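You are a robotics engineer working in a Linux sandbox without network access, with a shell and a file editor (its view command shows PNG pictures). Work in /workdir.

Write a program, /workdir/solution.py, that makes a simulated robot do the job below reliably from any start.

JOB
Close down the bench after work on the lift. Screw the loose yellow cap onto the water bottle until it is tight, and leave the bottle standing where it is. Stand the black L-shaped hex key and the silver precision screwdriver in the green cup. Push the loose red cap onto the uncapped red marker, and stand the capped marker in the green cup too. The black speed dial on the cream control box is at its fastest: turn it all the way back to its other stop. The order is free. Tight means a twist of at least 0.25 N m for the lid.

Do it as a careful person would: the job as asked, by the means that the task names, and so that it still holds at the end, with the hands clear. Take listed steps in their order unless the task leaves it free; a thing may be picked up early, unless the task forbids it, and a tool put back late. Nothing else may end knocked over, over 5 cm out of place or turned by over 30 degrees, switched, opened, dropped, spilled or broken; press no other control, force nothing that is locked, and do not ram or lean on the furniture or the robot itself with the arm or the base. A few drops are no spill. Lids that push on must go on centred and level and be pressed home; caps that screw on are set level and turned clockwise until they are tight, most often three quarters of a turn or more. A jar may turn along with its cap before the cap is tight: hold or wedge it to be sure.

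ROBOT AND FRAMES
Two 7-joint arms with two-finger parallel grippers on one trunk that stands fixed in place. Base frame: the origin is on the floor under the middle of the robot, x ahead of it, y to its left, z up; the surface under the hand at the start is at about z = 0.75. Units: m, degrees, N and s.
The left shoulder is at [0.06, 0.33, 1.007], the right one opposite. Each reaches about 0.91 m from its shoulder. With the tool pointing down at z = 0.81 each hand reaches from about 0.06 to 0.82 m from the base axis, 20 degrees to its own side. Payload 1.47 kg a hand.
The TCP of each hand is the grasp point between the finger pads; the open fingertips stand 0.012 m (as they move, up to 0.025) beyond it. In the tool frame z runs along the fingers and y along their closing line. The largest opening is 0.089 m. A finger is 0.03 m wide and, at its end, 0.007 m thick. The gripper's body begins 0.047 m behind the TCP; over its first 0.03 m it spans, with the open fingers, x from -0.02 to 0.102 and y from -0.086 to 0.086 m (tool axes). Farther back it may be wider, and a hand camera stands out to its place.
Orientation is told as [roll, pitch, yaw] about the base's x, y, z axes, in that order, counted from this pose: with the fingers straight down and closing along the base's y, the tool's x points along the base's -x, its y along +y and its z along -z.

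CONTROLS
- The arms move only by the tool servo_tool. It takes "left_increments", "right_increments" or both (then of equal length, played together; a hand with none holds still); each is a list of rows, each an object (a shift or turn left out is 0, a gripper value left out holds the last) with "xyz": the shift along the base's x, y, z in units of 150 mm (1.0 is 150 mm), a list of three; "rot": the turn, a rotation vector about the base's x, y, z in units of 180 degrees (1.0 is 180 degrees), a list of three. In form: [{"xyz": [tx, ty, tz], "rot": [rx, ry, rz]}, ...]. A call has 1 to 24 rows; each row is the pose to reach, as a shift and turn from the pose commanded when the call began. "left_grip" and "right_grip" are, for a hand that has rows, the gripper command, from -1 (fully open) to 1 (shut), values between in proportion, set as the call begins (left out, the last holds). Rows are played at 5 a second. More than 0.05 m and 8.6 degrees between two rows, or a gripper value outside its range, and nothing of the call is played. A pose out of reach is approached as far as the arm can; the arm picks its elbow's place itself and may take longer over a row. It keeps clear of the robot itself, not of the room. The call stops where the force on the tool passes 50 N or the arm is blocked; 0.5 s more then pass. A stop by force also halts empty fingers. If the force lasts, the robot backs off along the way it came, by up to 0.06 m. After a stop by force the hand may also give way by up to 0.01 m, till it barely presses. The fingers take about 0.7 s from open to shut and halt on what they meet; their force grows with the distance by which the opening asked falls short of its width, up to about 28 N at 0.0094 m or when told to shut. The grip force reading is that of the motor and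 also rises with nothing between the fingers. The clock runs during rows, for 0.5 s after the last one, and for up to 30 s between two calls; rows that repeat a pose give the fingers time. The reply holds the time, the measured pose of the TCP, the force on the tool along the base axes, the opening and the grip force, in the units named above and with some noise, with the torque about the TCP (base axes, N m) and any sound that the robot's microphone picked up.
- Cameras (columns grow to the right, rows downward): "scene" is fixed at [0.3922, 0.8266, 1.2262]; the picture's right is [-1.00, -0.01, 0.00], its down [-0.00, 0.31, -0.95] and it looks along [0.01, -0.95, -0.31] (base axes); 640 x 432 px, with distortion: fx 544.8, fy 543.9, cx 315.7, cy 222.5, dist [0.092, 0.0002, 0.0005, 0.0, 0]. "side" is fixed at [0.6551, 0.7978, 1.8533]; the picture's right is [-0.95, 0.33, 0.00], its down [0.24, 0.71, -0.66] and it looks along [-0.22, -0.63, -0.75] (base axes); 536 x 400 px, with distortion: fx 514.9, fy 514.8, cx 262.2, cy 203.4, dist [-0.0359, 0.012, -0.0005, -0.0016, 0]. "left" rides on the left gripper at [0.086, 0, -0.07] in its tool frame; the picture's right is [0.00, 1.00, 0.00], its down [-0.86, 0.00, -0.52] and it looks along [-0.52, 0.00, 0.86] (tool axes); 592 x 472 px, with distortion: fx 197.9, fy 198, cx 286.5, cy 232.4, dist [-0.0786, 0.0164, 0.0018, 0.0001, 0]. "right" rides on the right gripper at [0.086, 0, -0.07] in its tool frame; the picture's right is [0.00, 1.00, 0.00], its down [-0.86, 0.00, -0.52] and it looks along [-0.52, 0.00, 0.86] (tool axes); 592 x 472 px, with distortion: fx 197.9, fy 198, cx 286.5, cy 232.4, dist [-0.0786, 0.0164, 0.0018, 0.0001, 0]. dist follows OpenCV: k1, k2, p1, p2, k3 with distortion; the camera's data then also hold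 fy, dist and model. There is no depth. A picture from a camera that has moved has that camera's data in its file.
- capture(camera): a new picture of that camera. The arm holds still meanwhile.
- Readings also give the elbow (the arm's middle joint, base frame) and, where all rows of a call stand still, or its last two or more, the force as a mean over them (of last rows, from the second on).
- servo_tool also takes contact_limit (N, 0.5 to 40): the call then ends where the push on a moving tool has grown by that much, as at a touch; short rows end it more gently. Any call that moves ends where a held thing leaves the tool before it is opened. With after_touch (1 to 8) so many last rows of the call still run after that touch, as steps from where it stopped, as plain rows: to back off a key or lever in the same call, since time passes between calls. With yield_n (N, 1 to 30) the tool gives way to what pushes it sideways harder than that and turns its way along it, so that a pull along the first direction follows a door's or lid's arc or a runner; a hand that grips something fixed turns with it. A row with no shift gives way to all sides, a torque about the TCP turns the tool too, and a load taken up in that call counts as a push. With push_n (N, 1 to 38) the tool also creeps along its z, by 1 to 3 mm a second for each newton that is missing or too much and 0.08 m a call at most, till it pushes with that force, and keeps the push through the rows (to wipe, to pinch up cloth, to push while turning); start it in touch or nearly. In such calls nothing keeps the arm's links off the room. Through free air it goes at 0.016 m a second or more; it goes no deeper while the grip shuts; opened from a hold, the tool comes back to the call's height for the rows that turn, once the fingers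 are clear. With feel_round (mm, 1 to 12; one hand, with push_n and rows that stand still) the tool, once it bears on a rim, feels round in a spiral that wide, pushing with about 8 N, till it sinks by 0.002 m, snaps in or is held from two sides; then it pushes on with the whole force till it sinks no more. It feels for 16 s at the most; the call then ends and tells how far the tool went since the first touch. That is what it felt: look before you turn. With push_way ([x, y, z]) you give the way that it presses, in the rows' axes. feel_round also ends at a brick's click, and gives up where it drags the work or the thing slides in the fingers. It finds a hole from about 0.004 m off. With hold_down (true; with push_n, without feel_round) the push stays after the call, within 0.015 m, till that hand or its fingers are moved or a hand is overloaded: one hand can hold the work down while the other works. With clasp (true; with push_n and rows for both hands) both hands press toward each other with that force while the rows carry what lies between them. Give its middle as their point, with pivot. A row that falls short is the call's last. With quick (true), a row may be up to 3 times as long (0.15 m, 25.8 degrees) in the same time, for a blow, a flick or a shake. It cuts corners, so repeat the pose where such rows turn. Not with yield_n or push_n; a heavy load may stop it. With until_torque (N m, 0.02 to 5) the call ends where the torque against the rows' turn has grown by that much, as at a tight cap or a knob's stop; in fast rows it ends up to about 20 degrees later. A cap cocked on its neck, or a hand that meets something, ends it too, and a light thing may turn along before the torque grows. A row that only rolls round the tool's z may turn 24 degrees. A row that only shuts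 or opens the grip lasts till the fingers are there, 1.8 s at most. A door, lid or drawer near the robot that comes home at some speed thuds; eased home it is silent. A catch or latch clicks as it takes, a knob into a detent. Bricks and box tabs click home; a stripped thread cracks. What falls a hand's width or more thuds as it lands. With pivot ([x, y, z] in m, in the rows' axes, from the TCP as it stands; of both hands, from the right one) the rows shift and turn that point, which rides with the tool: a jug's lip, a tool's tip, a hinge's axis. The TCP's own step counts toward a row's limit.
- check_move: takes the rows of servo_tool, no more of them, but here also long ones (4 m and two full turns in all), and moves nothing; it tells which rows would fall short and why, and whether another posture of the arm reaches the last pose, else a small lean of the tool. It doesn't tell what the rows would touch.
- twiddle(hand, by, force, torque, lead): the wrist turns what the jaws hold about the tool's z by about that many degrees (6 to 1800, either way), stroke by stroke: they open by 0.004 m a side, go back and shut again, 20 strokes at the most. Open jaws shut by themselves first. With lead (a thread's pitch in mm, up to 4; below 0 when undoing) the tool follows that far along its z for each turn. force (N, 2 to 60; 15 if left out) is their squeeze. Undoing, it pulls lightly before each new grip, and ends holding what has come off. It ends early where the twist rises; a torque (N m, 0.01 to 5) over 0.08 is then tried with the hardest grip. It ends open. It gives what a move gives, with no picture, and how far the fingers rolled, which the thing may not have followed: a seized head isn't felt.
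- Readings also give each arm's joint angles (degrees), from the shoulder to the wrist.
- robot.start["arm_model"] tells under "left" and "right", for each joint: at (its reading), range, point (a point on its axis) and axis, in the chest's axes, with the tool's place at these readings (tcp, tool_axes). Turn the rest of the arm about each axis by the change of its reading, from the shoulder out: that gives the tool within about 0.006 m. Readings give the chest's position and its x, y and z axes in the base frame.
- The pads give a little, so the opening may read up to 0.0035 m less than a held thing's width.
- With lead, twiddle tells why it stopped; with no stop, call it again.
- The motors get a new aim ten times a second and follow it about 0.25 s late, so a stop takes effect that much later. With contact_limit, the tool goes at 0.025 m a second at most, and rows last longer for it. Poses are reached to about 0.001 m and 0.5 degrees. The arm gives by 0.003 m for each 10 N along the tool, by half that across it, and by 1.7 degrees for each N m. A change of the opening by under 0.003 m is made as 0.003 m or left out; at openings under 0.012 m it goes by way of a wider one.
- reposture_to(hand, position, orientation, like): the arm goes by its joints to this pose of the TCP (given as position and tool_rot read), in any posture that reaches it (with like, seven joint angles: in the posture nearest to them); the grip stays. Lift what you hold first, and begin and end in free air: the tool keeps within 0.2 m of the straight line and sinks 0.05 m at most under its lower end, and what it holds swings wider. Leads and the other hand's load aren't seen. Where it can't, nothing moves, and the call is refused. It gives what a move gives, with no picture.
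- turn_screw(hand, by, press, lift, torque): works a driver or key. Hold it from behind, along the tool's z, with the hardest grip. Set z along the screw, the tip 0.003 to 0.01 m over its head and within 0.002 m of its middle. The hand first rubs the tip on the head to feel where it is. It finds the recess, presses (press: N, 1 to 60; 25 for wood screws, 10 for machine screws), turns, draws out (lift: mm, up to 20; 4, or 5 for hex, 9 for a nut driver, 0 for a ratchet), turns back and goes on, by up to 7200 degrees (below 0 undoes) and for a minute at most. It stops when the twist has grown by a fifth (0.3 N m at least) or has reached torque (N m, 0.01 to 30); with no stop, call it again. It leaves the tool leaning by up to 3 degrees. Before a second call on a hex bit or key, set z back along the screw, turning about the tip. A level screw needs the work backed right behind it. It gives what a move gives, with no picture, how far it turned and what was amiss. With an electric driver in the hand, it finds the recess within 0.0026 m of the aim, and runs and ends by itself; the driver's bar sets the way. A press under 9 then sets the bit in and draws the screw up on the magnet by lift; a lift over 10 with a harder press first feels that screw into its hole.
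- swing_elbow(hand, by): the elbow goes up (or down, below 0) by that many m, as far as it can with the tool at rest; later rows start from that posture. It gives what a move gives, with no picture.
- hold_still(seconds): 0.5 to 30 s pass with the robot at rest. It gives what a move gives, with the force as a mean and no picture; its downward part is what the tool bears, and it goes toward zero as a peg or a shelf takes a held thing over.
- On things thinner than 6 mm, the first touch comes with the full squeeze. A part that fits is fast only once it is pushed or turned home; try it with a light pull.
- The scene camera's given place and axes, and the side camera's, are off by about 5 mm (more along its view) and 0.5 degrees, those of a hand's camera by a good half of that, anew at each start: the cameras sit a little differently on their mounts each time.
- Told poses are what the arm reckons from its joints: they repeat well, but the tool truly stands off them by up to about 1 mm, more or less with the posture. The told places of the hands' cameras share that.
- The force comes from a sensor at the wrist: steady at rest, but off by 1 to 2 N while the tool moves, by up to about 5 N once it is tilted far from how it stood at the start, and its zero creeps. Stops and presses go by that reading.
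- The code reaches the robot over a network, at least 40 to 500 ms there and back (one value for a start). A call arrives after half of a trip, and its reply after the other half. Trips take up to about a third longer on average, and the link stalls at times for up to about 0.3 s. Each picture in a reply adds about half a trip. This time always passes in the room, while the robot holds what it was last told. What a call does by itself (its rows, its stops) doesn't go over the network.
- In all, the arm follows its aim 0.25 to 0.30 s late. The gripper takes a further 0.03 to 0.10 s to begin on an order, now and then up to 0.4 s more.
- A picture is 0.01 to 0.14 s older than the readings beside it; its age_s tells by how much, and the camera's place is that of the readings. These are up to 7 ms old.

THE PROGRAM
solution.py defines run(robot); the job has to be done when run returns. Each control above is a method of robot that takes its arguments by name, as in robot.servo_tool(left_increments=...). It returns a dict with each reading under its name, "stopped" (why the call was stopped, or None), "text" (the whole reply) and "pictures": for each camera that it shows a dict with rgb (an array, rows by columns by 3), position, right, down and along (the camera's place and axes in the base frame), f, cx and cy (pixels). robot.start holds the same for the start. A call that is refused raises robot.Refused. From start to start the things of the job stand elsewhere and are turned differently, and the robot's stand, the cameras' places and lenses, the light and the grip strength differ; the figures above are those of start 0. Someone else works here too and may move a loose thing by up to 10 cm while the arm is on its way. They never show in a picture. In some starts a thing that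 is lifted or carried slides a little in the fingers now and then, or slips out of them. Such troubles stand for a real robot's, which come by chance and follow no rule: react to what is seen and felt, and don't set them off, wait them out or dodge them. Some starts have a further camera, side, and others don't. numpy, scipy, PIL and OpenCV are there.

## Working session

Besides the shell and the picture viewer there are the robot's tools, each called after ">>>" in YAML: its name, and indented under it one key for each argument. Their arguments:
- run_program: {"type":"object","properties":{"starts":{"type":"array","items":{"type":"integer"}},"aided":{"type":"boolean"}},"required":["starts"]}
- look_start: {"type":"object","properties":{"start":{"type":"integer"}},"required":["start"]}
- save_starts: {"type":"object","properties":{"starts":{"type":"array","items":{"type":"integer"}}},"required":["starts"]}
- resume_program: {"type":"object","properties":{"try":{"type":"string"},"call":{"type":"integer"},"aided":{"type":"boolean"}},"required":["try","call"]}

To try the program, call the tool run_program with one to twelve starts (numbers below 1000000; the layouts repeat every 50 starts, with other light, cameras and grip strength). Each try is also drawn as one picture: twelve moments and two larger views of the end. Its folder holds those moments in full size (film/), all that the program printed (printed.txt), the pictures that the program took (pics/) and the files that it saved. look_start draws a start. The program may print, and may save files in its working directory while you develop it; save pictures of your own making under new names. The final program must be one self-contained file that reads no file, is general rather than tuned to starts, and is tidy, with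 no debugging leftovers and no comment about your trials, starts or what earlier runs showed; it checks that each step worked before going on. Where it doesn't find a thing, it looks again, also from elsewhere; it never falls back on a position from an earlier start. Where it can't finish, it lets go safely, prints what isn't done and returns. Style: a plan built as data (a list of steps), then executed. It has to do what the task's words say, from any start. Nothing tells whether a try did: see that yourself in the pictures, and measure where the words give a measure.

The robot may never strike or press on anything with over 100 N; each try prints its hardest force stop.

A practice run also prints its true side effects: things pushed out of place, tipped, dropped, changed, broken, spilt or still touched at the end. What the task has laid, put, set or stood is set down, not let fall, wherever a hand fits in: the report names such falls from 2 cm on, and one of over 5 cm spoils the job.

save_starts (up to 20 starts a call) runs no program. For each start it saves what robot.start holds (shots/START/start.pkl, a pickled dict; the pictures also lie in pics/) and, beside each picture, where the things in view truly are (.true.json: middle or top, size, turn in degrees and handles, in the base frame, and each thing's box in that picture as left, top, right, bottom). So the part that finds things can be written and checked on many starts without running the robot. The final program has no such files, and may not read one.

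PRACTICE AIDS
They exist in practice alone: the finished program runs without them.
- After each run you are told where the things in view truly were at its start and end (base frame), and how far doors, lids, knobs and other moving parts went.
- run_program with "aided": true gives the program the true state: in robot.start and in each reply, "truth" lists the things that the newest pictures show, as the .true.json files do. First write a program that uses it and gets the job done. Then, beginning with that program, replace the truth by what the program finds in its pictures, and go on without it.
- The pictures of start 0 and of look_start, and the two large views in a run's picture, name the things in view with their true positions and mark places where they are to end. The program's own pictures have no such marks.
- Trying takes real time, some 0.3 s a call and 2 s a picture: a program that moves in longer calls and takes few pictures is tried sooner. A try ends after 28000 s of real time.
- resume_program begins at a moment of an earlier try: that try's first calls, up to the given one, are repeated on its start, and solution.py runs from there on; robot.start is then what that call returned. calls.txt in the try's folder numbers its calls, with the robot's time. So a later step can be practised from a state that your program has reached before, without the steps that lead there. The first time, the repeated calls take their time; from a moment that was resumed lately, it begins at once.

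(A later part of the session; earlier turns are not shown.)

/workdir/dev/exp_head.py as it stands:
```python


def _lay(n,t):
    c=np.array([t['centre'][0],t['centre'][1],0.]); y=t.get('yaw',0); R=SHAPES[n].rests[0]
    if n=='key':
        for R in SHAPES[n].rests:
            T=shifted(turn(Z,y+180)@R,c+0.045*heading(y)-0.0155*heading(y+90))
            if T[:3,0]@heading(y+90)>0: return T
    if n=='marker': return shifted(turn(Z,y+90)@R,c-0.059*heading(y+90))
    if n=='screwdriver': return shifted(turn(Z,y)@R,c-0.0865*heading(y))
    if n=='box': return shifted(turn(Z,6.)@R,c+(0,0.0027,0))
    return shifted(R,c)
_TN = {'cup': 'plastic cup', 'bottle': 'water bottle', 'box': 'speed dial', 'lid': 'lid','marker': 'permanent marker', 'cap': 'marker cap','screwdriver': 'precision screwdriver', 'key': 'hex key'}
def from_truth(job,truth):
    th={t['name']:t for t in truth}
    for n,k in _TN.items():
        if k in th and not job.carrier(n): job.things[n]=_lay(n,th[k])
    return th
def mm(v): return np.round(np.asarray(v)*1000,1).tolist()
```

>>> run_program:
  starts: [10,12,14,15,16,17,18,19,20,21]
  aided: true

```text
start 10: the program ran to its end; ended at 446 s after 198 calls; force stops 0; side effects: none; picture: runs/027_start10/film.png
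truly, at the start (base frame, m): water bottle middle [0.538, 0.01, 0.856], turned -176.0 degrees; hex key middle [0.48, 0.448, 0.752], turned 68.0 degrees; plastic cup middle [0.481, 0.185, 0.8], turned 51.0 degrees; permanent marker middle [0.449, 0.1, 0.759], turned -90.0 degrees; precision screwdriver middle [0.37, -0.164, 0.759], turned -95.0 degrees; speed dial middle [0.742, 0.097, 0.804], turned to 70.0 degrees (shut 0.0, open 70.0); marker cap middle [0.37, 0.261, 0.773], turned -90.0 degrees; usb stick middle [0.614, -0.017, 0.754], turned -20.0 degrees; lid middle [0.65, -0.1, 0.756], turned -90.0 degrees
truly, at the end (base frame, m): water bottle middle [0.539, 0.01, 0.856], turned -176.0 degrees; hex key middle [0.485, 0.2, 0.801], turned -130.0 degrees; plastic cup middle [0.481, 0.185, 0.8], turned 51.0 degrees; permanent marker middle [0.502, 0.187, 0.818], turned 113.0 degrees; precision screwdriver middle [0.47, 0.178, 0.837], turned 176.0 degrees; speed dial middle [0.742, 0.097, 0.804], turned to 0.0 degrees (shut 0.0, open 70.0); network plug tab middle [0.434, -0.559, 0.77], turned to -0.0 degrees (shut 0.0, open 14.0); ctrl key middle [0.43, -0.601, 0.774], slid to -0.0 (shut 0.0, open 0.002); network plug middle [0.434, -0.558, 0.762], turned -174.0 degrees; fn key middle [0.432, -0.622, 0.774], slid to -0.0 (shut 0.0, open 0.002); shift key middle [0.449, -0.608, 0.774], slid to -0.0 (shut 0.0, open 0.002); super key middle [0.434, -0.64, 0.774], slid to -0.0 (shut 0.0, open 0.002); caps key middle [0.467, -0.601, 0.774], slid to -0.0 (shut 0.0, open 0.002); z key middle [0.452, -0.638, 0.774], slid to -0.0 (shut 0.0, open 0.002); alt key middle [0.436, -0.659, 0.774], slid to -0.0 (shut 0.0, open 0.002); tab key middle [0.485, -0.597, 0.774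], slid to -0.0 (shut 0.0, open 0.002)
truly, parts that move: speed dial turns from 0 (shut) to 70 (open) degrees: 70 at the start, -0 to 70 on the way, 0 at the end; power switch turns from 0 (shut) to 20 (open) degrees: 20 at the start, 20 to 20 on the way, 20 at the end; down button slides from 0 (shut) to 3 (open) mm: -0 at the start, -0 to -0 on the way, -0 at the end; probe button slides from 0 (shut) to 3 (open) mm: -0 at the start, -0 to -0 on the way, -0 at the end; up button slides from 0 (shut) to 3 (open) mm: -0 at the start, -0 to -0 on the way, -0 at the end; ctrl key slides from 0 (shut) to 2 (open) mm: -0 at the start, -0 to -0 on the way, -0 at the end; backtick key slides from 0 (shut) to 2 (open) mm: -0 at the start, -0 to -0 on the way, -0 at the end; tab key slides from 0 (shut) to 2 (open) mm: -0 at the start, -0 to -0 on the way, -0 at the end
done: screw the lid onto the bottle
done: turn the speed dial to slow
done: stand the hex key in the cup
done: stand the screwdriver in the cup
done: push the cap onto the marker
done: stand the marker in the cup

start 12: the program ran to its end; ended at 460 s after 219 calls; force stops 0; side effects: none; picture: runs/027_start12/film.png
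truly, at the start (base frame, m): water bottle middle [0.458, -0.058, 0.856], turned 1.0 degrees; hex key middle [0.556, 0.257, 0.752], turned -95.0 degrees; plastic cup middle [0.489, 0.143, 0.8], turned -73.0 degrees; permanent marker middle [0.449, 0.05, 0.759], turned -90.0 degrees; precision screwdriver middle [0.36, -0.193, 0.759], turned -132.0 degrees; speed dial middle [0.742, 0.047, 0.804], turned to 70.0 degrees (shut 0.0, open 70.0); marker cap middle [0.37, 0.211, 0.773], turned -90.0 degrees; usb stick middle [0.614, -0.067, 0.754], turned -20.0 degrees; lid middle [0.65, -0.15, 0.756], turned -90.0 degrees
truly, at the end (base frame, m): water bottle middle [0.459, -0.058, 0.856], turned 0.0 degrees; hex key middle [0.491, 0.156, 0.799], turned -66.0 degrees; plastic cup middle [0.489, 0.143, 0.8], turned -73.0 degrees; permanent marker middle [0.479, 0.143, 0.812], turned -86.0 degrees; precision screwdriver middle [0.502, 0.161, 0.837], turned 30.0 degrees; speed dial middle [0.742, 0.047, 0.804], turned to 0.0 degrees (shut 0.0, open 70.0); network plug tab middle [0.434, -0.609, 0.77], turned to -0.0 degrees (shut 0.0, open 14.0); network plug middle [0.434, -0.608, 0.762], turned -174.0 degrees; ctrl key middle [0.43, -0.651, 0.774], slid to -0.0 (shut 0.0, open 0.002); fn key middle [0.432, -0.672, 0.774], slid to -0.0 (shut 0.0, open 0.002); shift key middle [0.449, -0.658, 0.774], slid to -0.0 (shut 0.0, open 0.002); caps key middle [0.467, -0.651, 0.774], slid to -0.0 (shut 0.0, open 0.002); super key middle [0.434, -0.69, 0.774], slid to -0.0 (shut 0.0, open 0.002); tab key middle [0.485, -0.647, 0.774], slid to -0.0 (shut 0.0, open 0.002); z key middle [0.453, -0.688, 0.774], slid to -0.0 (shut 0.0, open 0.002); a key middle [0.47, -0.677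, 0.774], slid to -0.0 (shut 0.0, open 0.002)
truly, parts that move: speed dial turns from 0 (shut) to 70 (open) degrees: 70 at the start, -0 to 70 on the way, 0 at the end; power switch turns from 0 (shut) to 20 (open) degrees: 20 at the start, 20 to 20 on the way, 20 at the end; down button slides from 0 (shut) to 3 (open) mm: -0 at the start, -0 to -0 on the way, -0 at the end; backtick key slides from 0 (shut) to 2 (open) mm: -0 at the start, -0 to -0 on the way, -0 at the end; ctrl key slides from 0 (shut) to 2 (open) mm: -0 at the start, -0 to -0 on the way, -0 at the end; probe button slides from 0 (shut) to 3 (open) mm: -0 at the start, -0 to -0 on the way, -0 at the end; up button slides from 0 (shut) to 3 (open) mm: -0 at the start, -0 to -0 on the way, -0 at the end; cycle button slides from 0 (shut) to 3 (open) mm: -0 at the start, -0 to -0 on the way, -0 at the end
stand the hex key in the cup: the key slipped from the fingers
done: screw the lid onto the bottle
done: turn the speed dial to slow
done: stand the hex key in the cup
done: stand the screwdriver in the cup
done: push the cap onto the marker
done: stand the marker in the cup

start 14: the program ran to its end; ended at 441 s after 229 calls; force stops 0; side effects: none; picture: runs/027_start14/film.png
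truly, at the start (base frame, m): water bottle middle [0.335, -0.145, 0.856], turned -22.0 degrees; hex key middle [0.308, 0.179, 0.752], turned -23.0 degrees; plastic cup middle [0.37, 0.025, 0.8], turned 150.0 degrees; permanent marker middle [0.399, 0.1, 0.759], turned -90.0 degrees; precision screwdriver middle [0.423, -0.231, 0.759], turned 175.0 degrees; speed dial middle [0.692, 0.097, 0.804], turned to 70.0 degrees (shut 0.0, open 70.0); marker cap middle [0.32, 0.261, 0.773], turned -90.0 degrees; lid middle [0.6, -0.1, 0.756], turned -90.0 degrees; usb stick middle [0.564, -0.017, 0.754], turned -20.0 degrees
truly, at the end (base frame, m): water bottle middle [0.335, -0.145, 0.856], turned -23.0 degrees; hex key middle [0.376, 0.021, 0.802], turned 125.0 degrees; plastic cup middle [0.371, 0.025, 0.8], turned 152.0 degrees; permanent marker middle [0.363, 0.015, 0.813], turned 29.0 degrees; precision screwdriver middle [0.385, 0.032, 0.837], turned 10.0 degrees; speed dial middle [0.692, 0.097, 0.804], turned to -0.0 degrees (shut 0.0, open 70.0); network plug tab middle [0.384, -0.559, 0.77], turned to -0.0 degrees (shut 0.0, open 14.0); ctrl key middle [0.38, -0.601, 0.774], slid to -0.0 (shut 0.0, open 0.002); network plug middle [0.384, -0.558, 0.762], turned -174.0 degrees; fn key middle [0.382, -0.622, 0.774], slid to -0.0 (shut 0.0, open 0.002); shift key middle [0.399, -0.608, 0.774], slid to -0.0 (shut 0.0, open 0.002); caps key middle [0.417, -0.601, 0.774], slid to -0.0 (shut 0.0, open 0.002); super key middle [0.384, -0.64, 0.774], slid to -0.0 (shut 0.0, open 0.002); tab key middle [0.435, -0.597, 0.774], slid to -0.0 (shut 0.0, open 0.002); z key middle [0.402, -0.638, 0.774], slid to -0.0 (shut 0.0, open 0.002); a key middle [0.42, -0.627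, 0.774], slid to -0.0 (shut 0.0, open 0.002)
truly, parts that move: speed dial turns from 0 (shut) to 70 (open) degrees: 70 at the start, -0 to 70 on the way, -0 at the end; down button slides from 0 (shut) to 3 (open) mm: -0 at the start, -0 to -0 on the way, -0 at the end; power switch turns from 0 (shut) to 20 (open) degrees: 20 at the start, 20 to 20 on the way, 20 at the end; probe button slides from 0 (shut) to 3 (open) mm: -0 at the start, -0 to -0 on the way, -0 at the end; up button slides from 0 (shut) to 3 (open) mm: -0 at the start, -0 to -0 on the way, -0 at the end; cycle button slides from 0 (shut) to 3 (open) mm: -0 at the start, -0 to -0 on the way, -0 at the end; esc key slides from 0 (shut) to 2 (open) mm: -0 at the start, -0 to -0 on the way, -0 at the end; backtick key slides from 0 (shut) to 2 (open) mm: -0 at the start, -0 to -0 on the way, -0 at the end
done: screw the lid onto the bottle
done: turn the speed dial to slow
done: stand the hex key in the cup
done: stand the screwdriver in the cup
done: push the cap onto the marker
done: stand the marker in the cup

start 15: the program ran to its end; ended at 1173 s after 552 calls; force stops 0; side effects: none; picture: runs/027_start15/film.png
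truly, at the start (base frame, m): water bottle middle [0.381, -0.116, 0.856], turned 9.0 degrees; hex key middle [0.492, 0.118, 0.752], turned -1.0 degrees; plastic cup middle [0.519, 0.232, 0.8], turned -91.0 degrees; permanent marker middle [0.399, 0.0, 0.759], turned -90.0 degrees; precision screwdriver middle [0.363, -0.291, 0.759], turned 101.0 degrees; speed dial middle [0.692, -0.003, 0.804], turned to 70.0 degrees (shut 0.0, open 70.0); marker cap middle [0.32, 0.161, 0.773], turned -90.0 degrees; short test block middle [0.6, 0.2, 0.787], turned -93.0 degrees
truly, at the end (base frame, m): water bottle middle [0.382, -0.116, 0.856], turned 8.0 degrees; hex key middle [0.535, 0.222, 0.801], turned 146.0 degrees; plastic cup middle [0.519, 0.232, 0.8], turned -91.0 degrees; permanent marker middle [0.51, 0.222, 0.813], turned 118.0 degrees; precision screwdriver middle [0.518, 0.248, 0.837], turned 80.0 degrees; speed dial middle [0.692, -0.004, 0.804], turned to -0.0 degrees (shut 0.0, open 70.0); network plug tab middle [0.384, -0.659, 0.77], turned to -0.0 degrees (shut 0.0, open 14.0); network plug middle [0.384, -0.658, 0.762], turned -174.0 degrees; ctrl key middle [0.38, -0.701, 0.774], slid to -0.0 (shut 0.0, open 0.002); shift key middle [0.399, -0.708, 0.774], slid to -0.0 (shut 0.0, open 0.002); caps key middle [0.417, -0.701, 0.774], slid to -0.0 (shut 0.0, open 0.002); fn key middle [0.382, -0.722, 0.774], slid to -0.0 (shut 0.0, open 0.002); tab key middle [0.435, -0.697, 0.774], slid to -0.0 (shut 0.0, open 0.002); backtick key middle [0.453, -0.69, 0.774], slid to -0.0 (shut 0.0, open 0.002); super key middle [0.384, -0.74, 0.774], slid to -0.0 (shut 0.0, open 0.002); esc key middle [0.469, -0.688, 0.774], slid to -0.0 (shut 0.0, open 0.002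)
truly, parts that move: speed dial turns from 0 (shut) to 70 (open) degrees: 70 at the start, -0 to 70 on the way, -0 at the end; power switch turns from 0 (shut) to 20 (open) degrees: 20 at the start, 20 to 20 on the way, 20 at the end; down button slides from 0 (shut) to 3 (open) mm: -0 at the start, -0 to -0 on the way, -0 at the end; probe button slides from 0 (shut) to 3 (open) mm: -0 at the start, -0 to -0 on the way, -0 at the end; up button slides from 0 (shut) to 3 (open) mm: -0 at the start, -0 to -0 on the way, -0 at the end; cycle button slides from 0 (shut) to 3 (open) mm: -0 at the start, -0 to -0 on the way, -0 at the end; emergency stop slides from 0 (shut) to 7 (open) mm: 0 at the start, 0 to 0 on the way, 0 at the end; tab key slides from 0 (shut) to 2 (open) mm: -0 at the start, -0 to -0 on the way, -0 at the end
screw the lid onto the bottle: the lid slipped from the fingers
stand the screwdriver in the cup: found no way to pick up the screwdriver
stand the screwdriver in the cup: found no way to pick up the screwdriver
stand the screwdriver in the cup: found no way to pick up the screwdriver
stand the screwdriver in the cup: found no way to pick up the screwdriver
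done: screw the lid onto the bottle
done: turn the speed dial to slow
done: stand the hex key in the cup
done: stand the screwdriver in the cup
done: push the cap onto the marker
done: stand the marker in the cup

start 16: the program ran to its end; ended at 482 s after 221 calls; force stops 0; side effects: none; picture: runs/027_start16/film.png
truly, at the start (base frame, m): water bottle middle [0.541, -0.088, 0.856], turned -102.0 degrees; hex key middle [0.393, 0.306, 0.752], turned 118.0 degrees; plastic cup middle [0.554, 0.29, 0.8], turned 141.0 degrees; permanent marker middle [0.499, 0.05, 0.759], turned -90.0 degrees; precision screwdriver middle [0.39, -0.124, 0.759], turned -122.0 degrees; speed dial middle [0.792, 0.047, 0.804], turned to 70.0 degrees (shut 0.0, open 70.0); marker cap middle [0.42, 0.211, 0.773], turned -90.0 degrees; short test block middle [0.7, 0.25, 0.787], turned -93.0 degrees
truly, at the end (base frame, m): water bottle middle [0.54, -0.087, 0.856], turned -103.0 degrees; hex key middle [0.567, 0.296, 0.798], turned -124.0 degrees; plastic cup middle [0.554, 0.289, 0.8], turned 141.0 degrees; permanent marker middle [0.567, 0.292, 0.813], turned 152.0 degrees; precision screwdriver middle [0.548, 0.267, 0.841], turned -123.0 degrees; speed dial middle [0.791, 0.047, 0.804], turned to 0.0 degrees (shut 0.0, open 70.0); network plug tab middle [0.484, -0.609, 0.77], turned to -0.0 degrees (shut 0.0, open 14.0); network plug middle [0.484, -0.608, 0.762], turned -174.0 degrees; ctrl key middle [0.48, -0.651, 0.774], slid to -0.0 (shut 0.0, open 0.002); fn key middle [0.482, -0.672, 0.774], slid to -0.0 (shut 0.0, open 0.002); shift key middle [0.499, -0.658, 0.774], slid to -0.0 (shut 0.0, open 0.002); super key middle [0.484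, -0.69, 0.774], slid to -0.0 (shut 0.0, open 0.002); caps key middle [0.517, -0.651, 0.774], slid to -0.0 (shut 0.0, open 0.002); z key middle [0.502, -0.688, 0.774], slid to -0.0 (shut 0.0, open 0.002); alt key middle [0.486, -0.709, 0.774], slid to -0.0 (shut 0.0, open 0.002); tab key middle [0.535, -0.647, 0.774], slid to -0.0 (shut 0.0, open 0.002)
truly, parts that move: speed dial turns from 0 (shut) to 70 (open) degrees: 70 at the start, -0 to 70 on the way, 0 at the end; down button slides from 0 (shut) to 3 (open) mm: -0 at the start, -0 to -0 on the way, -0 at the end; power switch turns from 0 (shut) to 20 (open) degrees: 20 at the start, 20 to 20 on the way, 20 at the end; probe button slides from 0 (shut) to 3 (open) mm: -0 at the start, -0 to -0 on the way, -0 at the end; up button slides from 0 (shut) to 3 (open) mm: -0 at the start, -0 to -0 on the way, -0 at the end; cycle button slides from 0 (shut) to 3 (open) mm: -0 at the start, -0 to -0 on the way, -0 at the end; emergency stop slides from 0 (shut) to 7 (open) mm: 0 at the start, 0 to 0 on the way, 0 at the end; backtick key slides from 0 (shut) to 2 (open) mm: -0 at the start, -0 to -0 on the way, -0 at the end
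done: screw the lid onto the bottle
done: turn the speed dial to slow
done: stand the hex key in the cup
done: stand the screwdriver in the cup
done: push the cap onto the marker
done: stand the marker in the cup

start 17: the program ran to its end; ended at 438 s after 206 calls; force stops 0; side effects: none; picture: runs/027_start17/film.png
truly, at the start (base frame, m): water bottle middle [0.555, -0.052, 0.856], turned 162.0 degrees; hex key middle [0.497, 0.181, 0.752], turned 168.0 degrees; plastic cup middle [0.6, 0.13, 0.8], turned -175.0 degrees; permanent marker middle [0.499, 0.05, 0.759], turned -90.0 degrees; precision screwdriver middle [0.418, -0.167, 0.759], turned 108.0 degrees; speed dial middle [0.792, 0.047, 0.804], turned to 70.0 degrees (shut 0.0, open 70.0); marker cap middle [0.42, 0.211, 0.773], turned -90.0 degrees
truly, at the end (base frame, m): water bottle middle [0.555, -0.051, 0.856], turned 162.0 degrees; hex key middle [0.602, 0.121, 0.798], turned 6.0 degrees; plastic cup middle [0.603, 0.133, 0.8], turned -177.0 degrees; permanent marker middle [0.596, 0.145, 0.813], turned -162.0 degrees; precision screwdriver middle [0.616, 0.123, 0.836], turned 5.0 degrees; speed dial middle [0.79, 0.047, 0.804], turned to 0.0 degrees (shut 0.0, open 70.0); network plug tab middle [0.484, -0.609, 0.77], turned to -0.0 degrees (shut 0.0, open 14.0); network plug middle [0.484, -0.608, 0.762], turned -174.0 degrees; ctrl key middle [0.48, -0.651, 0.774], slid to -0.0 (shut 0.0, open 0.002); fn key middle [0.482, -0.672, 0.774], slid to -0.0 (shut 0.0, open 0.002); shift key middle [0.499, -0.658, 0.774], slid to -0.0 (shut 0.0, open 0.002); super key middle [0.484, -0.69, 0.774], slid to -0.0 (shut 0.0, open 0.002); caps key middle [0.517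, -0.651, 0.774], slid to -0.0 (shut 0.0, open 0.002); z key middle [0.502, -0.688, 0.774], slid to -0.0 (shut 0.0, open 0.002); alt key middle [0.486, -0.709, 0.774], slid to -0.0 (shut 0.0, open 0.002); tab key middle [0.535, -0.647, 0.774], slid to -0.0 (shut 0.0, open 0.002)
truly, parts that move: speed dial turns from 0 (shut) to 70 (open) degrees: 70 at the start, -0 to 70 on the way, 0 at the end; down button slides from 0 (shut) to 3 (open) mm: -0 at the start, -0 to -0 on the way, -0 at the end; power switch turns from 0 (shut) to 20 (open) degrees: 20 at the start, 20 to 20 on the way, 20 at the end; probe button slides from 0 (shut) to 3 (open) mm: -0 at the start, -0 to -0 on the way, -0 at the end; up button slides from 0 (shut) to 3 (open) mm: -0 at the start, -0 to -0 on the way, -0 at the end; cycle button slides from 0 (shut) to 3 (open) mm: -0 at the start, -0 to -0 on the way, -0 at the end; emergency stop slides from 0 (shut) to 7 (open) mm: 0 at the start, 0 to 0 on the way, 0 at the end; tab key slides from 0 (shut) to 2 (open) mm: -0 at the start, -0 to -0 on the way, -0 at the end
done: screw the lid onto the bottle
done: turn the speed dial to slow
done: stand the hex key in the cup
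done: stand the screwdriver in the cup
done: push the cap onto the marker
done: stand the marker in the cup

start 18: the program ran to its end; ended at 419 s after 208 calls; force stops 0; side effects: none; picture: runs/027_start18/film.png
truly, at the start (base frame, m): water bottle middle [0.559, -0.268, 0.856], turned -135.0 degrees; hex key middle [0.395, 0.245, 0.752], turned 83.0 degrees; plastic cup middle [0.489, 0.126, 0.8], turned 25.0 degrees; permanent marker middle [0.449, 0.0, 0.759], turned -90.0 degrees; precision screwdriver middle [0.355, -0.389, 0.759], turned -136.0 degrees; speed dial middle [0.742, -0.003, 0.804], turned to 70.0 degrees (shut 0.0, open 70.0); marker cap middle [0.37, 0.161, 0.773], turned -90.0 degrees; lid middle [0.65, -0.2, 0.756], turned -90.0 degrees; usb stick middle [0.614, -0.117, 0.754], turned -20.0 degrees
truly, at the end (base frame, m): water bottle middle [0.559, -0.268, 0.856], turned -136.0 degrees; hex key middle [0.482, 0.145, 0.802], turned -6.0 degrees; plastic cup middle [0.485, 0.125, 0.8], turned 25.0 degrees; permanent marker middle [0.482, 0.107, 0.813], turned -25.0 degrees; precision screwdriver middle [0.501, 0.128, 0.833], turned 7.0 degrees; speed dial middle [0.742, -0.004, 0.804], turned to -0.0 degrees (shut 0.0, open 70.0); network plug tab middle [0.434, -0.659, 0.77], turned to -0.0 degrees (shut 0.0, open 14.0); network plug middle [0.434, -0.658, 0.762], turned -174.0 degrees; ctrl key middle [0.43, -0.701, 0.774], slid to -0.0 (shut 0.0, open 0.002); lid middle [0.559, -0.268, 0.96], turned 17.0 degrees; shift key middle [0.449, -0.708, 0.774], slid to -0.0 (shut 0.0, open 0.002); fn key middle [0.432, -0.722, 0.774], slid to -0.0 (shut 0.0, open 0.002); caps key middle [0.467,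 -0.701, 0.774], slid to -0.0 (shut 0.0, open 0.002); tab key middle [0.485, -0.697, 0.774], slid to -0.0 (shut 0.0, open 0.002); backtick key middle [0.503, -0.69, 0.774], slid to -0.0 (shut 0.0, open 0.002); esc key middle [0.519, -0.688, 0.774], slid to -0.0 (shut 0.0, open 0.002)
truly, parts that move: speed dial turns from 0 (shut) to 70 (open) degrees: 70 at the start, -0 to 70 on the way, -0 at the end; power switch turns from 0 (shut) to 20 (open) degrees: 20 at the start, 20 to 20 on the way, 20 at the end; down button slides from 0 (shut) to 3 (open) mm: -0 at the start, -0 to -0 on the way, -0 at the end; probe button slides from 0 (shut) to 3 (open) mm: -0 at the start, -0 to -0 on the way, -0 at the end; up button slides from 0 (shut) to 3 (open) mm: -0 at the start, -0 to -0 on the way, -0 at the end; cycle button slides from 0 (shut) to 3 (open) mm: -0 at the start, -0 to -0 on the way, -0 at the end; emergency stop slides from 0 (shut) to 7 (open) mm: 0 at the start, 0 to 0 on the way, 0 at the end; shift key slides from 0 (shut) to 2 (open) mm: -0 at the start, -0 to -0 on the way, -0 at the end
done: screw the lid onto the bottle
done: turn the speed dial to slow
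done: stand the hex key in the cup
done: stand the screwdriver in the cup
done: push the cap onto the marker
done: stand the marker in the cup

start 19: the program ran to its end; ended at 589 s after 270 calls; force stops 0; side effects: none; picture: runs/027_start19/film.png
truly, at the start (base frame, m): water bottle middle [0.526, -0.097, 0.856], turned 107.0 degrees; hex key middle [0.465, 0.125, 0.752], turned 103.0 degrees; plastic cup middle [0.615, 0.194, 0.8], turned 79.0 degrees; permanent marker middle [0.499, 0.05, 0.759], turned -90.0 degrees; precision screwdriver middle [0.429, -0.281, 0.759], turned 135.0 degrees; speed dial middle [0.792, 0.047, 0.804], turned to 70.0 degrees (shut 0.0, open 70.0); marker cap middle [0.42, 0.211, 0.773], turned -90.0 degrees
truly, at the end (base frame, m): water bottle middle [0.526, -0.097, 0.856], turned 106.0 degrees; hex key middle [0.604, 0.213, 0.801], turned -3.0 degrees; plastic cup middle [0.608, 0.199, 0.8], turned 61.0 degrees; permanent marker middle [0.619, 0.188, 0.813], turned -165.0 degrees; precision screwdriver middle [0.586, 0.204, 0.837], turned 133.0 degrees; speed dial middle [0.791, 0.048, 0.804], turned to -0.0 degrees (shut 0.0, open 70.0); network plug tab middle [0.484, -0.609, 0.77], turned to -0.0 degrees (shut 0.0, open 14.0); network plug middle [0.484, -0.608, 0.762], turned -174.0 degrees; ctrl key middle [0.48, -0.651, 0.774], slid to -0.0 (shut 0.0, open 0.002); fn key middle [0.482, -0.672, 0.774], slid to -0.0 (shut 0.0, open 0.002); shift key middle [0.499, -0.658, 0.774], slid to -0.0 (shut 0.0, open 0.002); super key middle [0.484, -0.69, 0.774], slid to -0.0 (shut 0.0, open 0.002); caps key middle [0.517, -0.651, 0.774], slid to -0.0 (shut 0.0, open 0.002); z key middle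 [0.502, -0.688, 0.774], slid to -0.0 (shut 0.0, open 0.002); alt key middle [0.486, -0.709, 0.774], slid to -0.0 (shut 0.0, open 0.002); tab key middle [0.535, -0.647, 0.774], slid to -0.0 (shut 0.0, open 0.002)
truly, parts that move: speed dial turns from 0 (shut) to 70 (open) degrees: 70 at the start, -0 to 70 on the way, -0 at the end; down button slides from 0 (shut) to 3 (open) mm: -0 at the start, -0 to -0 on the way, -0 at the end; power switch turns from 0 (shut) to 20 (open) degrees: 20 at the start, 20 to 20 on the way, 20 at the end; probe button slides from 0 (shut) to 3 (open) mm: -0 at the start, -0 to -0 on the way, -0 at the end; up button slides from 0 (shut) to 3 (open) mm: -0 at the start, -0 to -0 on the way, -0 at the end; cycle button slides from 0 (shut) to 3 (open) mm: -0 at the start, -0 to -0 on the way, -0 at the end; emergency stop slides from 0 (shut) to 7 (open) mm: 0 at the start, 0 to 0 on the way, 0 at the end; laptop lid turns from -1 (shut) to 135 (open) degrees: 109.4 at the start, 109.4 to 109.4 on the way, 109.4 at the end
stand the marker in the cup: the capped marker does not go down into the cup
done: screw the lid onto the bottle
done: turn the speed dial to slow
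done: stand the hex key in the cup
done: stand the screwdriver in the cup
done: push the cap onto the marker
done: stand the marker in the cup

start 20: the program ran to its end; ended at 437 s after 197 calls; force stops 0; side effects: none; picture: runs/027_start20/film.png
truly, at the start (base frame, m): water bottle middle [0.337, -0.097, 0.856], turned -74.0 degrees; hex key middle [0.55, 0.41, 0.752], turned -102.0 degrees; plastic cup middle [0.54, 0.16, 0.8], turned -168.0 degrees; permanent marker middle [0.449, 0.05, 0.759], turned -90.0 degrees; precision screwdriver middle [0.379, -0.308, 0.759], turned 11.0 degrees; speed dial middle [0.742, 0.047, 0.804], turned to 70.0 degrees (shut 0.0, open 70.0); usb stick middle [0.614, -0.067, 0.754], turned -20.0 degrees; marker cap middle [0.37, 0.211, 0.773], turned -90.0 degrees; lid middle [0.65, -0.15, 0.756], turned -90.0 degrees
truly, at the end (base frame, m): water bottle middle [0.337, -0.097, 0.856], turned -73.0 degrees; hex key middle [0.555, 0.17, 0.801], turned -145.0 degrees; plastic cup middle [0.54, 0.16, 0.8], turned -168.0 degrees; permanent marker middle [0.533, 0.146, 0.813], turned -79.0 degrees; precision screwdriver middle [0.542, 0.181, 0.836], turned 53.0 degrees; speed dial middle [0.743, 0.045, 0.804], turned to -0.0 degrees (shut 0.0, open 70.0); network plug tab middle [0.434, -0.609, 0.77], turned to -0.0 degrees (shut 0.0, open 14.0); network plug middle [0.434, -0.608, 0.762], turned -174.0 degrees; ctrl key middle [0.43, -0.651, 0.774], slid to -0.0 (shut 0.0, open 0.002); fn key middle [0.432, -0.672, 0.774], slid to -0.0 (shut 0.0, open 0.002); shift key middle [0.449, -0.658, 0.774], slid to -0.0 (shut 0.0, open 0.002); caps key middle [0.467, -0.651, 0.774], slid to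 -0.0 (shut 0.0, open 0.002); super key middle [0.434, -0.69, 0.774], slid to -0.0 (shut 0.0, open 0.002); tab key middle [0.485, -0.647, 0.774], slid to -0.0 (shut 0.0, open 0.002); z key middle [0.452, -0.688, 0.774], slid to -0.0 (shut 0.0, open 0.002); a key middle [0.47, -0.677, 0.774], slid to -0.0 (shut 0.0, open 0.002)
truly, parts that move: speed dial turns from 0 (shut) to 70 (open) degrees: 70 at the start, -0 to 70 on the way, -0 at the end; power switch turns from 0 (shut) to 20 (open) degrees: 20 at the start, 20 to 20 on the way, 20 at the end; down button slides from 0 (shut) to 3 (open) mm: -0 at the start, -0 to -0 on the way, -0 at the end; backtick key slides from 0 (shut) to 2 (open) mm: -0 at the start, -0 to -0 on the way, -0 at the end; ctrl key slides from 0 (shut) to 2 (open) mm: -0 at the start, -0 to -0 on the way, -0 at the end; probe button slides from 0 (shut) to 3 (open) mm: -0 at the start, -0 to -0 on the way, -0 at the end; up button slides from 0 (shut) to 3 (open) mm: -0 at the start, -0 to -0 on the way, -0 at the end; cycle button slides from 0 (shut) to 3 (open) mm: -0 at the start, -0 to -0 on the way, -0 at the end
done: screw the lid onto the bottle
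done: turn the speed dial to slow
done: stand the hex key in the cup
done: stand the screwdriver in the cup
done: push the cap onto the marker
done: stand the marker in the cup

start 21: the program ran to its end; ended at 549 s after 245 calls; force stops 0; side effects: none; picture: runs/027_start21/film.png
truly, at the start (base frame, m): water bottle middle [0.409, -0.022, 0.856], turned 173.0 degrees; hex key middle [0.543, 0.213, 0.752], turned 148.0 degrees; plastic cup middle [0.57, 0.1, 0.8], turned -90.0 degrees; permanent marker middle [0.449, 0.05, 0.759], turned -90.0 degrees; precision screwdriver middle [0.499, -0.219, 0.759], turned 139.0 degrees; speed dial middle [0.742, 0.047, 0.804], turned to 70.0 degrees (shut 0.0, open 70.0); marker cap middle [0.37, 0.211, 0.773], turned -90.0 degrees
truly, at the end (base frame, m): water bottle middle [0.408, -0.022, 0.856], turned 168.0 degrees; hex key middle [0.56, 0.089, 0.8], turned -60.0 degrees; plastic cup middle [0.571, 0.091, 0.8], turned -80.0 degrees; permanent marker middle [0.562, 0.083, 0.813], turned -34.0 degrees; precision screwdriver middle [0.578, 0.103, 0.837], turned 26.0 degrees; speed dial middle [0.742, 0.047, 0.804], turned to -0.0 degrees (shut 0.0, open 70.0); network plug tab middle [0.434, -0.609, 0.77], turned to -0.0 degrees (shut 0.0, open 14.0); network plug middle [0.434, -0.608, 0.762], turned -174.0 degrees; ctrl key middle [0.43, -0.651, 0.774], slid to -0.0 (shut 0.0, open 0.002); fn key middle [0.432, -0.672, 0.774], slid to -0.0 (shut 0.0, open 0.002); shift key middle [0.449, -0.658, 0.774], slid to -0.0 (shut 0.0, open 0.002); caps key middle [0.467, -0.651, 0.774], slid to -0.0 (shut 0.0, open 0.002); super key middle [0.434, -0.69, 0.774], slid to -0.0 (shut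 0.0, open 0.002); tab key middle [0.485, -0.647, 0.774], slid to -0.0 (shut 0.0, open 0.002); z key middle [0.452, -0.688, 0.774], slid to -0.0 (shut 0.0, open 0.002); a key middle [0.47, -0.677, 0.774], slid to -0.0 (shut 0.0, open 0.002)
truly, parts that move: speed dial turns from 0 (shut) to 70 (open) degrees: 70 at the start, -0 to 70 on the way, -0 at the end; power switch turns from 0 (shut) to 20 (open) degrees: 20 at the start, 20 to 20 on the way, 20 at the end; down button slides from 0 (shut) to 3 (open) mm: -0 at the start, -0 to -0 on the way, -0 at the end; backtick key slides from 0 (shut) to 2 (open) mm: -0 at the start, -0 to -0 on the way, -0 at the end; ctrl key slides from 0 (shut) to 2 (open) mm: -0 at the start, -0 to -0 on the way, -0 at the end; tab key slides from 0 (shut) to 2 (open) mm: -0 at the start, -0 to -0 on the way, -0 at the end; probe button slides from 0 (shut) to 3 (open) mm: -0 at the start, -0 to -0 on the way, -0 at the end; up button slides from 0 (shut) to 3 (open) mm: -0 at the start, -0 to -0 on the way, -0 at the end
done: screw the lid onto the bottle
done: turn the speed dial to slow
done: stand the hex key in the cup
done: stand the screwdriver in the cup
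done: push the cap onto the marker
done: stand the marker in the cup
```

```bash
cd /workdir && W=135 dev/L 027_start15 "stand_in_cup screwdriver" 50; echo; W=150 dev/L 027_start19 "stand_in_cup capped" 60
```

```text
166  346 stand_in_cup screwdriver
166  346  take screwdriver
172  368  close_in left screwdriver
173  368  refit screwdriver at [356,-291,758] err [0,1.5,-0.5] dyaw -0.2
176  372  refit screwdriver at [356,-291,758] err [0.2,1,-0.5] dyaw -0.1
181  386  close_in left screwdriver
182  386  refit screwdriver at [356,-291,758] err [0.2,1.3,-0.5] dyaw 0.0
185  390  refit screwdriver at [356,-290,758] err [0.1,2.1,-0.5] dyaw -0.2
190  405  close_in left screwdriver
191  405  refit screwdriver at [356,-289,758] err [0.1,2.6,-0.5] dyaw -0.1
194  410  refit screwdriver at [356,-290,758] err [-0.1,2.4,-0.5] dyaw 0.1
199  425  close_in left screwdriver
200  425  refit screwdriver at [356,-291,758] err [0.2,1.5,-0.5] dyaw -0.1
203  430  refit screwdriver at [356,-290,758] err [-0.1,2.1,-0.5] dyaw 0.0
208  445  close_in left screwdriver
209  445  refit screwdriver at [356,-289,758] err [0,2.9,-0.5] dyaw 0.1
212  450  refit screwdriver at [356,-290,758] err [0.1,2,-0.5] dyaw -0.1
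217  465  close_in left screwdriver
218  465  refit screwdriver at [356,-291,758] err [0,0.6,-0.5] dyaw 0.1
221  470  refit screwdriver at [356,-290,758] err [-0,2.3,-0.5] dyaw 0.1
226  486  close_in left screwdriver
227  486  refit screwdriver at [356,-290,758] err [0.1,2.2,-0.5] dyaw 0.2
230  491  refit screwdriver at [356,-290,758] err [0.1,1.7,-0.5] dyaw 0.0
235  505  close_in left screwdriver
236  505  refit screwdriver at [356,-290,758] err [-0,2.2,-0.5] dyaw 0.1
239  510  refit screwdriver at [356,-290,758] err [-0.1,1.9,-0.5] dyaw 0.0
242  516  TROUBLE found no way to pick up the screwdriver
242  516 recover
243  517 stand_in_cup screwdriver
243  517  take screwdriver
245  527  close_in left screwdriver
246  527  refit screwdriver at [356,-289,758] err [-0,2.7,-0.5] dyaw -0.1
249  531  refit screwdriver at [356,-289,758] err [-0.1,2.7,-0.5] dyaw -0.1
254  548  close_in left screwdriver
255  548  refit screwdriver at [356,-290,758] err [0.2,2.3,-0.5] dyaw -0.1
258  553  refit screwdriver at [356,-290,758] err [0,2.3,-0.5] dyaw -0.1
263  567  close_in left screwdriver
264  567  refit screwdriver at [356,-289,758] err [-0.3,3.4,-0.5] dyaw -0.1
267  572  refit screwdriver at [356,-289,758] err [-0.1,2.6,-0.5] dyaw -0.1
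272  587  close_in left screwdriver
273  587  refit screwdriver at [356,-291,758] err [0.3,1.4,-0.5] dyaw 0.1
276  592  refit screwdriver at [356,-290,758] err [0.1,1.7,-0.5] dyaw -0.1
281  608  close_in left screwdriver
282  608  refit screwdriver at [356,-290,758] err [-0.1,2.2,-0.5] dyaw 0.1
285  612  refit screwdriver at [356,-290,758] err [0,2.1,-0.5] dyaw -0.1
290  626  close_in left screwdriver
291  626  refit screwdriver at [356,-290,758] err [0,1.6,-0.5] dyaw 0.0
294  631  refit screwdriver at [356,-290,758] err [-0,2.1,-0.5] dyaw 0.1
299  646  close_in left screwdriver
300  646  refit screwdriver at [356,-290,758] err [0.3,2.1,-0.5] dyaw -0.0

202  412 stand_in_cup capped marker
202  412  aim_over_cup left
208  425  load capped marker match 0.58 at [620,177,986] err [-0.1,1,-0.3] tilt 4/3 grip [-10.6,-1.2,136] [0.09,0.01,-1]
208  425  refit cup at [617,195,800] err [1.6,1.2,0] tilt 0/0
210  433  . l 24 rows {cl: 3.0} -> [624.5,173.7,945.5] op 17.8 F [0.2,0,0.9] M [-0.01,0.02,0.01] ST24 the force  []
211  435  aim_over_cup left
218  454  load capped marker match 0.60 at [618,214,986] err [0.3,0.3,0.2] tilt 5/5 grip [-10.2,0.5,135.8] [0.08,-0,-1]
218  454  refit cup at [616,194,800] err [0.8,-0.3,0] tilt 0/0
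221  463  . l 9 rows {cl: 3.0} -> [619.5,219.2,942.1] op 17.5 F [-0.1,-0.2,-0.8] M [0.03,-0.02,0] ST3 the force  []
222  466  aim_over_cup left
235  496  load capped marker match 0.67 at [606,176,987] err [0.3,-0.1,1] tilt 6/6 grip [-8.9,-0.5,135.5] [0.07,0.01,-1]
235  496  refit cup at [620,196,800] err [0.6,0,0] tilt 0/0
237  504  . l 24 rows {cl: 3.0} -> [609.7,169.2,944.7] op 17.5 F [-0.1,-0.4,0.7] M [0.06,-0.01,0] ST24 the force  []
238  506  aim_over_cup left
247  527  load capped marker match 0.60 at [627,213,986] err [0.2,0.1,-0.3] tilt 4/5 grip [-8.9,-0.5,136.2] [0.07,0,-1]
247  527  refit cup at [613,201,800] err [1.2,1.4,0] tilt 0/0
249  534  . l 24 rows {cl: 3.0} -> [623.8,222.6,983.5] op 17.5 F [-0.8,-0.1,-0.3] M [0.02,-0.12,0.01] ST18 the force  []
250  536  TROUBLE the capped marker does not go down into the cup
250  536 recover
250  536 stand_in_cup capped marker
250  536  aim_over_cup left
256  550  load capped marker match 0.88 at [625,185,987] err [-0.2,-0.6,0.1] tilt 5/5 grip [-9.9,-0.7,135.9] [0.08,0,-1]
256  550  refit cup at [611,199,800] err [-0.8,-0.7,0] tilt 0/0
260  564  . l 14 rows {cl: 2.0} -> [627,176.8,890.4] op 17.5 F [-0.4,-0.2,0.3] M [0.09,-0.03,-0.01] ST11 the force  []
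263  568  check_in_cup capped marker left
267  579  refit cup at [609,199,800] err [1.1,-0.1,0] tilt 0/0
267  579  in cup capped marker sure 0.74 at [618,189,812] err [-1.1,1.1,-0.7] tilt 2/0
267  579  in cup screwdriver sure 0.76 at [588,206,838] err [1.9,2.5,1] tilt 14/97
267  579  in cup key sure 0.66 at [622,211,803] err [17.9,-2,1.8] tilt 12/70
267  579 withdraw
270  589 END wall 636 cpu 64
```

```bash
cd /workdir && sed -n '172,182p' runs/027_start15/calls.txt | cut -c1-260; grep -n "^17[0-9]\|^18[01]" runs/027_start15/log.txt | cut -c1-250; cat dev/off.py; ls runs/027_start15 | head -20
```

```text
172 367.7 s servo_tool
173 367.9 s capture
174 369.3 s servo_tool
175 372.2 s servo_tool
176 372.4 s capture
177 373.8 s servo_tool
178 376.5 s servo_tool
179 378.2 s servo_tool
180 383.9 s check_move
181 385.8 s servo_tool
182 386.0 s capture
89:172   368   close_in left screwdriver
90:173   368    refit screwdriver at [356.0, -291.0, 758.0] err [0.0, 1.5, -0.5] dyaw -0.2
91:176   372    refit screwdriver at [356.0, -291.0, 758.0] err [0.2, 1.0, -0.5] dyaw -0.1
92:181   386   close_in left screwdriver
"""Offline: rebuild the job and its views from the pickles of a dev run."""
import sys,pickle,json,glob,time
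exec(''.join(open(f).read() for f in sorted(glob.glob('src/[a-z]_*.py'))))
exec(open('dev/exp_head.py').read())
def load(f): return pickle.load(open(f,'rb'))
S0=load('shots/0/start.pkl')
def rundir(r): return 'runs/'+r
def job_at(r,*ns):
    """job as it was at the last of the looks, and the views"""
    ds=[load(rundir(r)+'/s%03d.pkl'%n) for n in ns]; d=ds[-1]
    class R: start={**S0,**d['state']}
    job=Job(R); job.__dict__.update(d['job']); job.rig.state.update(d['state'])
    job.truth={}
    for x in ds: job.truth.update(x['truth'])
    def st(s):
        if len(s)==5: return s
        h,pic,T,p=s; return (h,pic,T,p[:7],p[7:]) if h=='left' else (h,pic,T,p[7:14],p[:7]+p[14:])
    return job,[job.view(*st(x['stance'])) for x in ds]
def centre(name,T):
    if name=='box': return at(T,(0,-0.0027,0.054))
    if name=='capped marker': return at(T,(0,0,0.059))
    if name=='screwdriver': return at(T,(0,0,0.0865))
    if 'bottle' in name or name=='neck': return at(T,(0,0,0.1065))
    return at(T,SHAPES[name].middle)
_TN.update({'capped marker':'permanent marker','closed bottle':'water bottle','neck':'water bottle'})
def err(job,name,T):
    t=job.truth.get(_TN[name]); return None if t is None or T is None else mm(centre(name,T)-t['centre'])
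def cue_image(v):
    m=v.cues(); im=np.zeros(v.rgb.shape,np.float32)
    for k,c in(('steel',(110,110,110)),('pale',(145,145,145)),('red',(0,0,255)),('yellow',(0,255,255)),('green',(0,200,0)),('blue',(255,60,0))): im+=m[k][...,None]*np.array(c)
    im[v.backed==0]=im[v.backed==0]*0.7+(60,50,0); im[v.seen==0]=im[v.seen==0]*0.5+(80,0,80); return im.clip(0,255).astype(np.uint8)
def tile(v,items,size=380,cue=False,focus=0,pad=25):
    """crop round items[focus] with all items=(name,T) drawn"""
    im=cue_image(v) if cue else v.rgb[...,::-1].astype(np.uint8)
    p=v.project(apply(items[focus][1],SHAPES[items[focus][0]].outline)); p=np.clip(p,0,v.rgb.shape[1::-1]); c=(p.min(0)+p.max(0))/2; s=np.ptp(p,axis=0).max()+2*pad; k=size/s
    M=np.array([[k,0,size/2-k*c[0]],[0,k,size/2-k*c[1]]]); im=cv2.warpAffine(im,M,(size,size),flags=cv2.INTER_CUBIC)
    for j,(n,T) in enumerate(items):
        for piece in pieces_of(n,T):
            if v.depth(piece).min()>0.01:
                q=v.project(piece)@M[:,:2].T+M[:,2]; cv2.polylines(im,[cv2.convexHull(np.round(np.clip(q,-4000,4000)*16).astype(np.int32))],True,[(255,0,255),(255,255,0),(0,255,0)][j%3],1,cv2.LINE_AA,4)
    return im
def sheet(ims,n=4,out='dev/m.png'):
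    ims=list(ims)
    while len(ims)%n: ims.append(ims[0]*0)
    cv2.imwrite(out,np.vstack([np.hstack(ims[k:k+n]) for k in range(0,len(ims),n)]))
def truth_of(i):
    th={}
    for f in glob.glob(f'shots/{i}/pics/*.true.json'):
        for t in json.load(open(f))['things']: th[t['name']]=t
    return th
def looks_of(d): return sorted(int(f[-7:-4]) for f in glob.glob(d+'/s*.pkl'))
calls.txt
clutter.pkl
film
film.png
log.txt
o000.jpg
o004.jpg
o008.jpg
o011.jpg
o014.jpg
o019.jpg
o022.jpg
o032.jpg
o034.jpg
o042.jpg
o043.jpg
o049.jpg
o052.jpg
o055.jpg
o058.jpg
```

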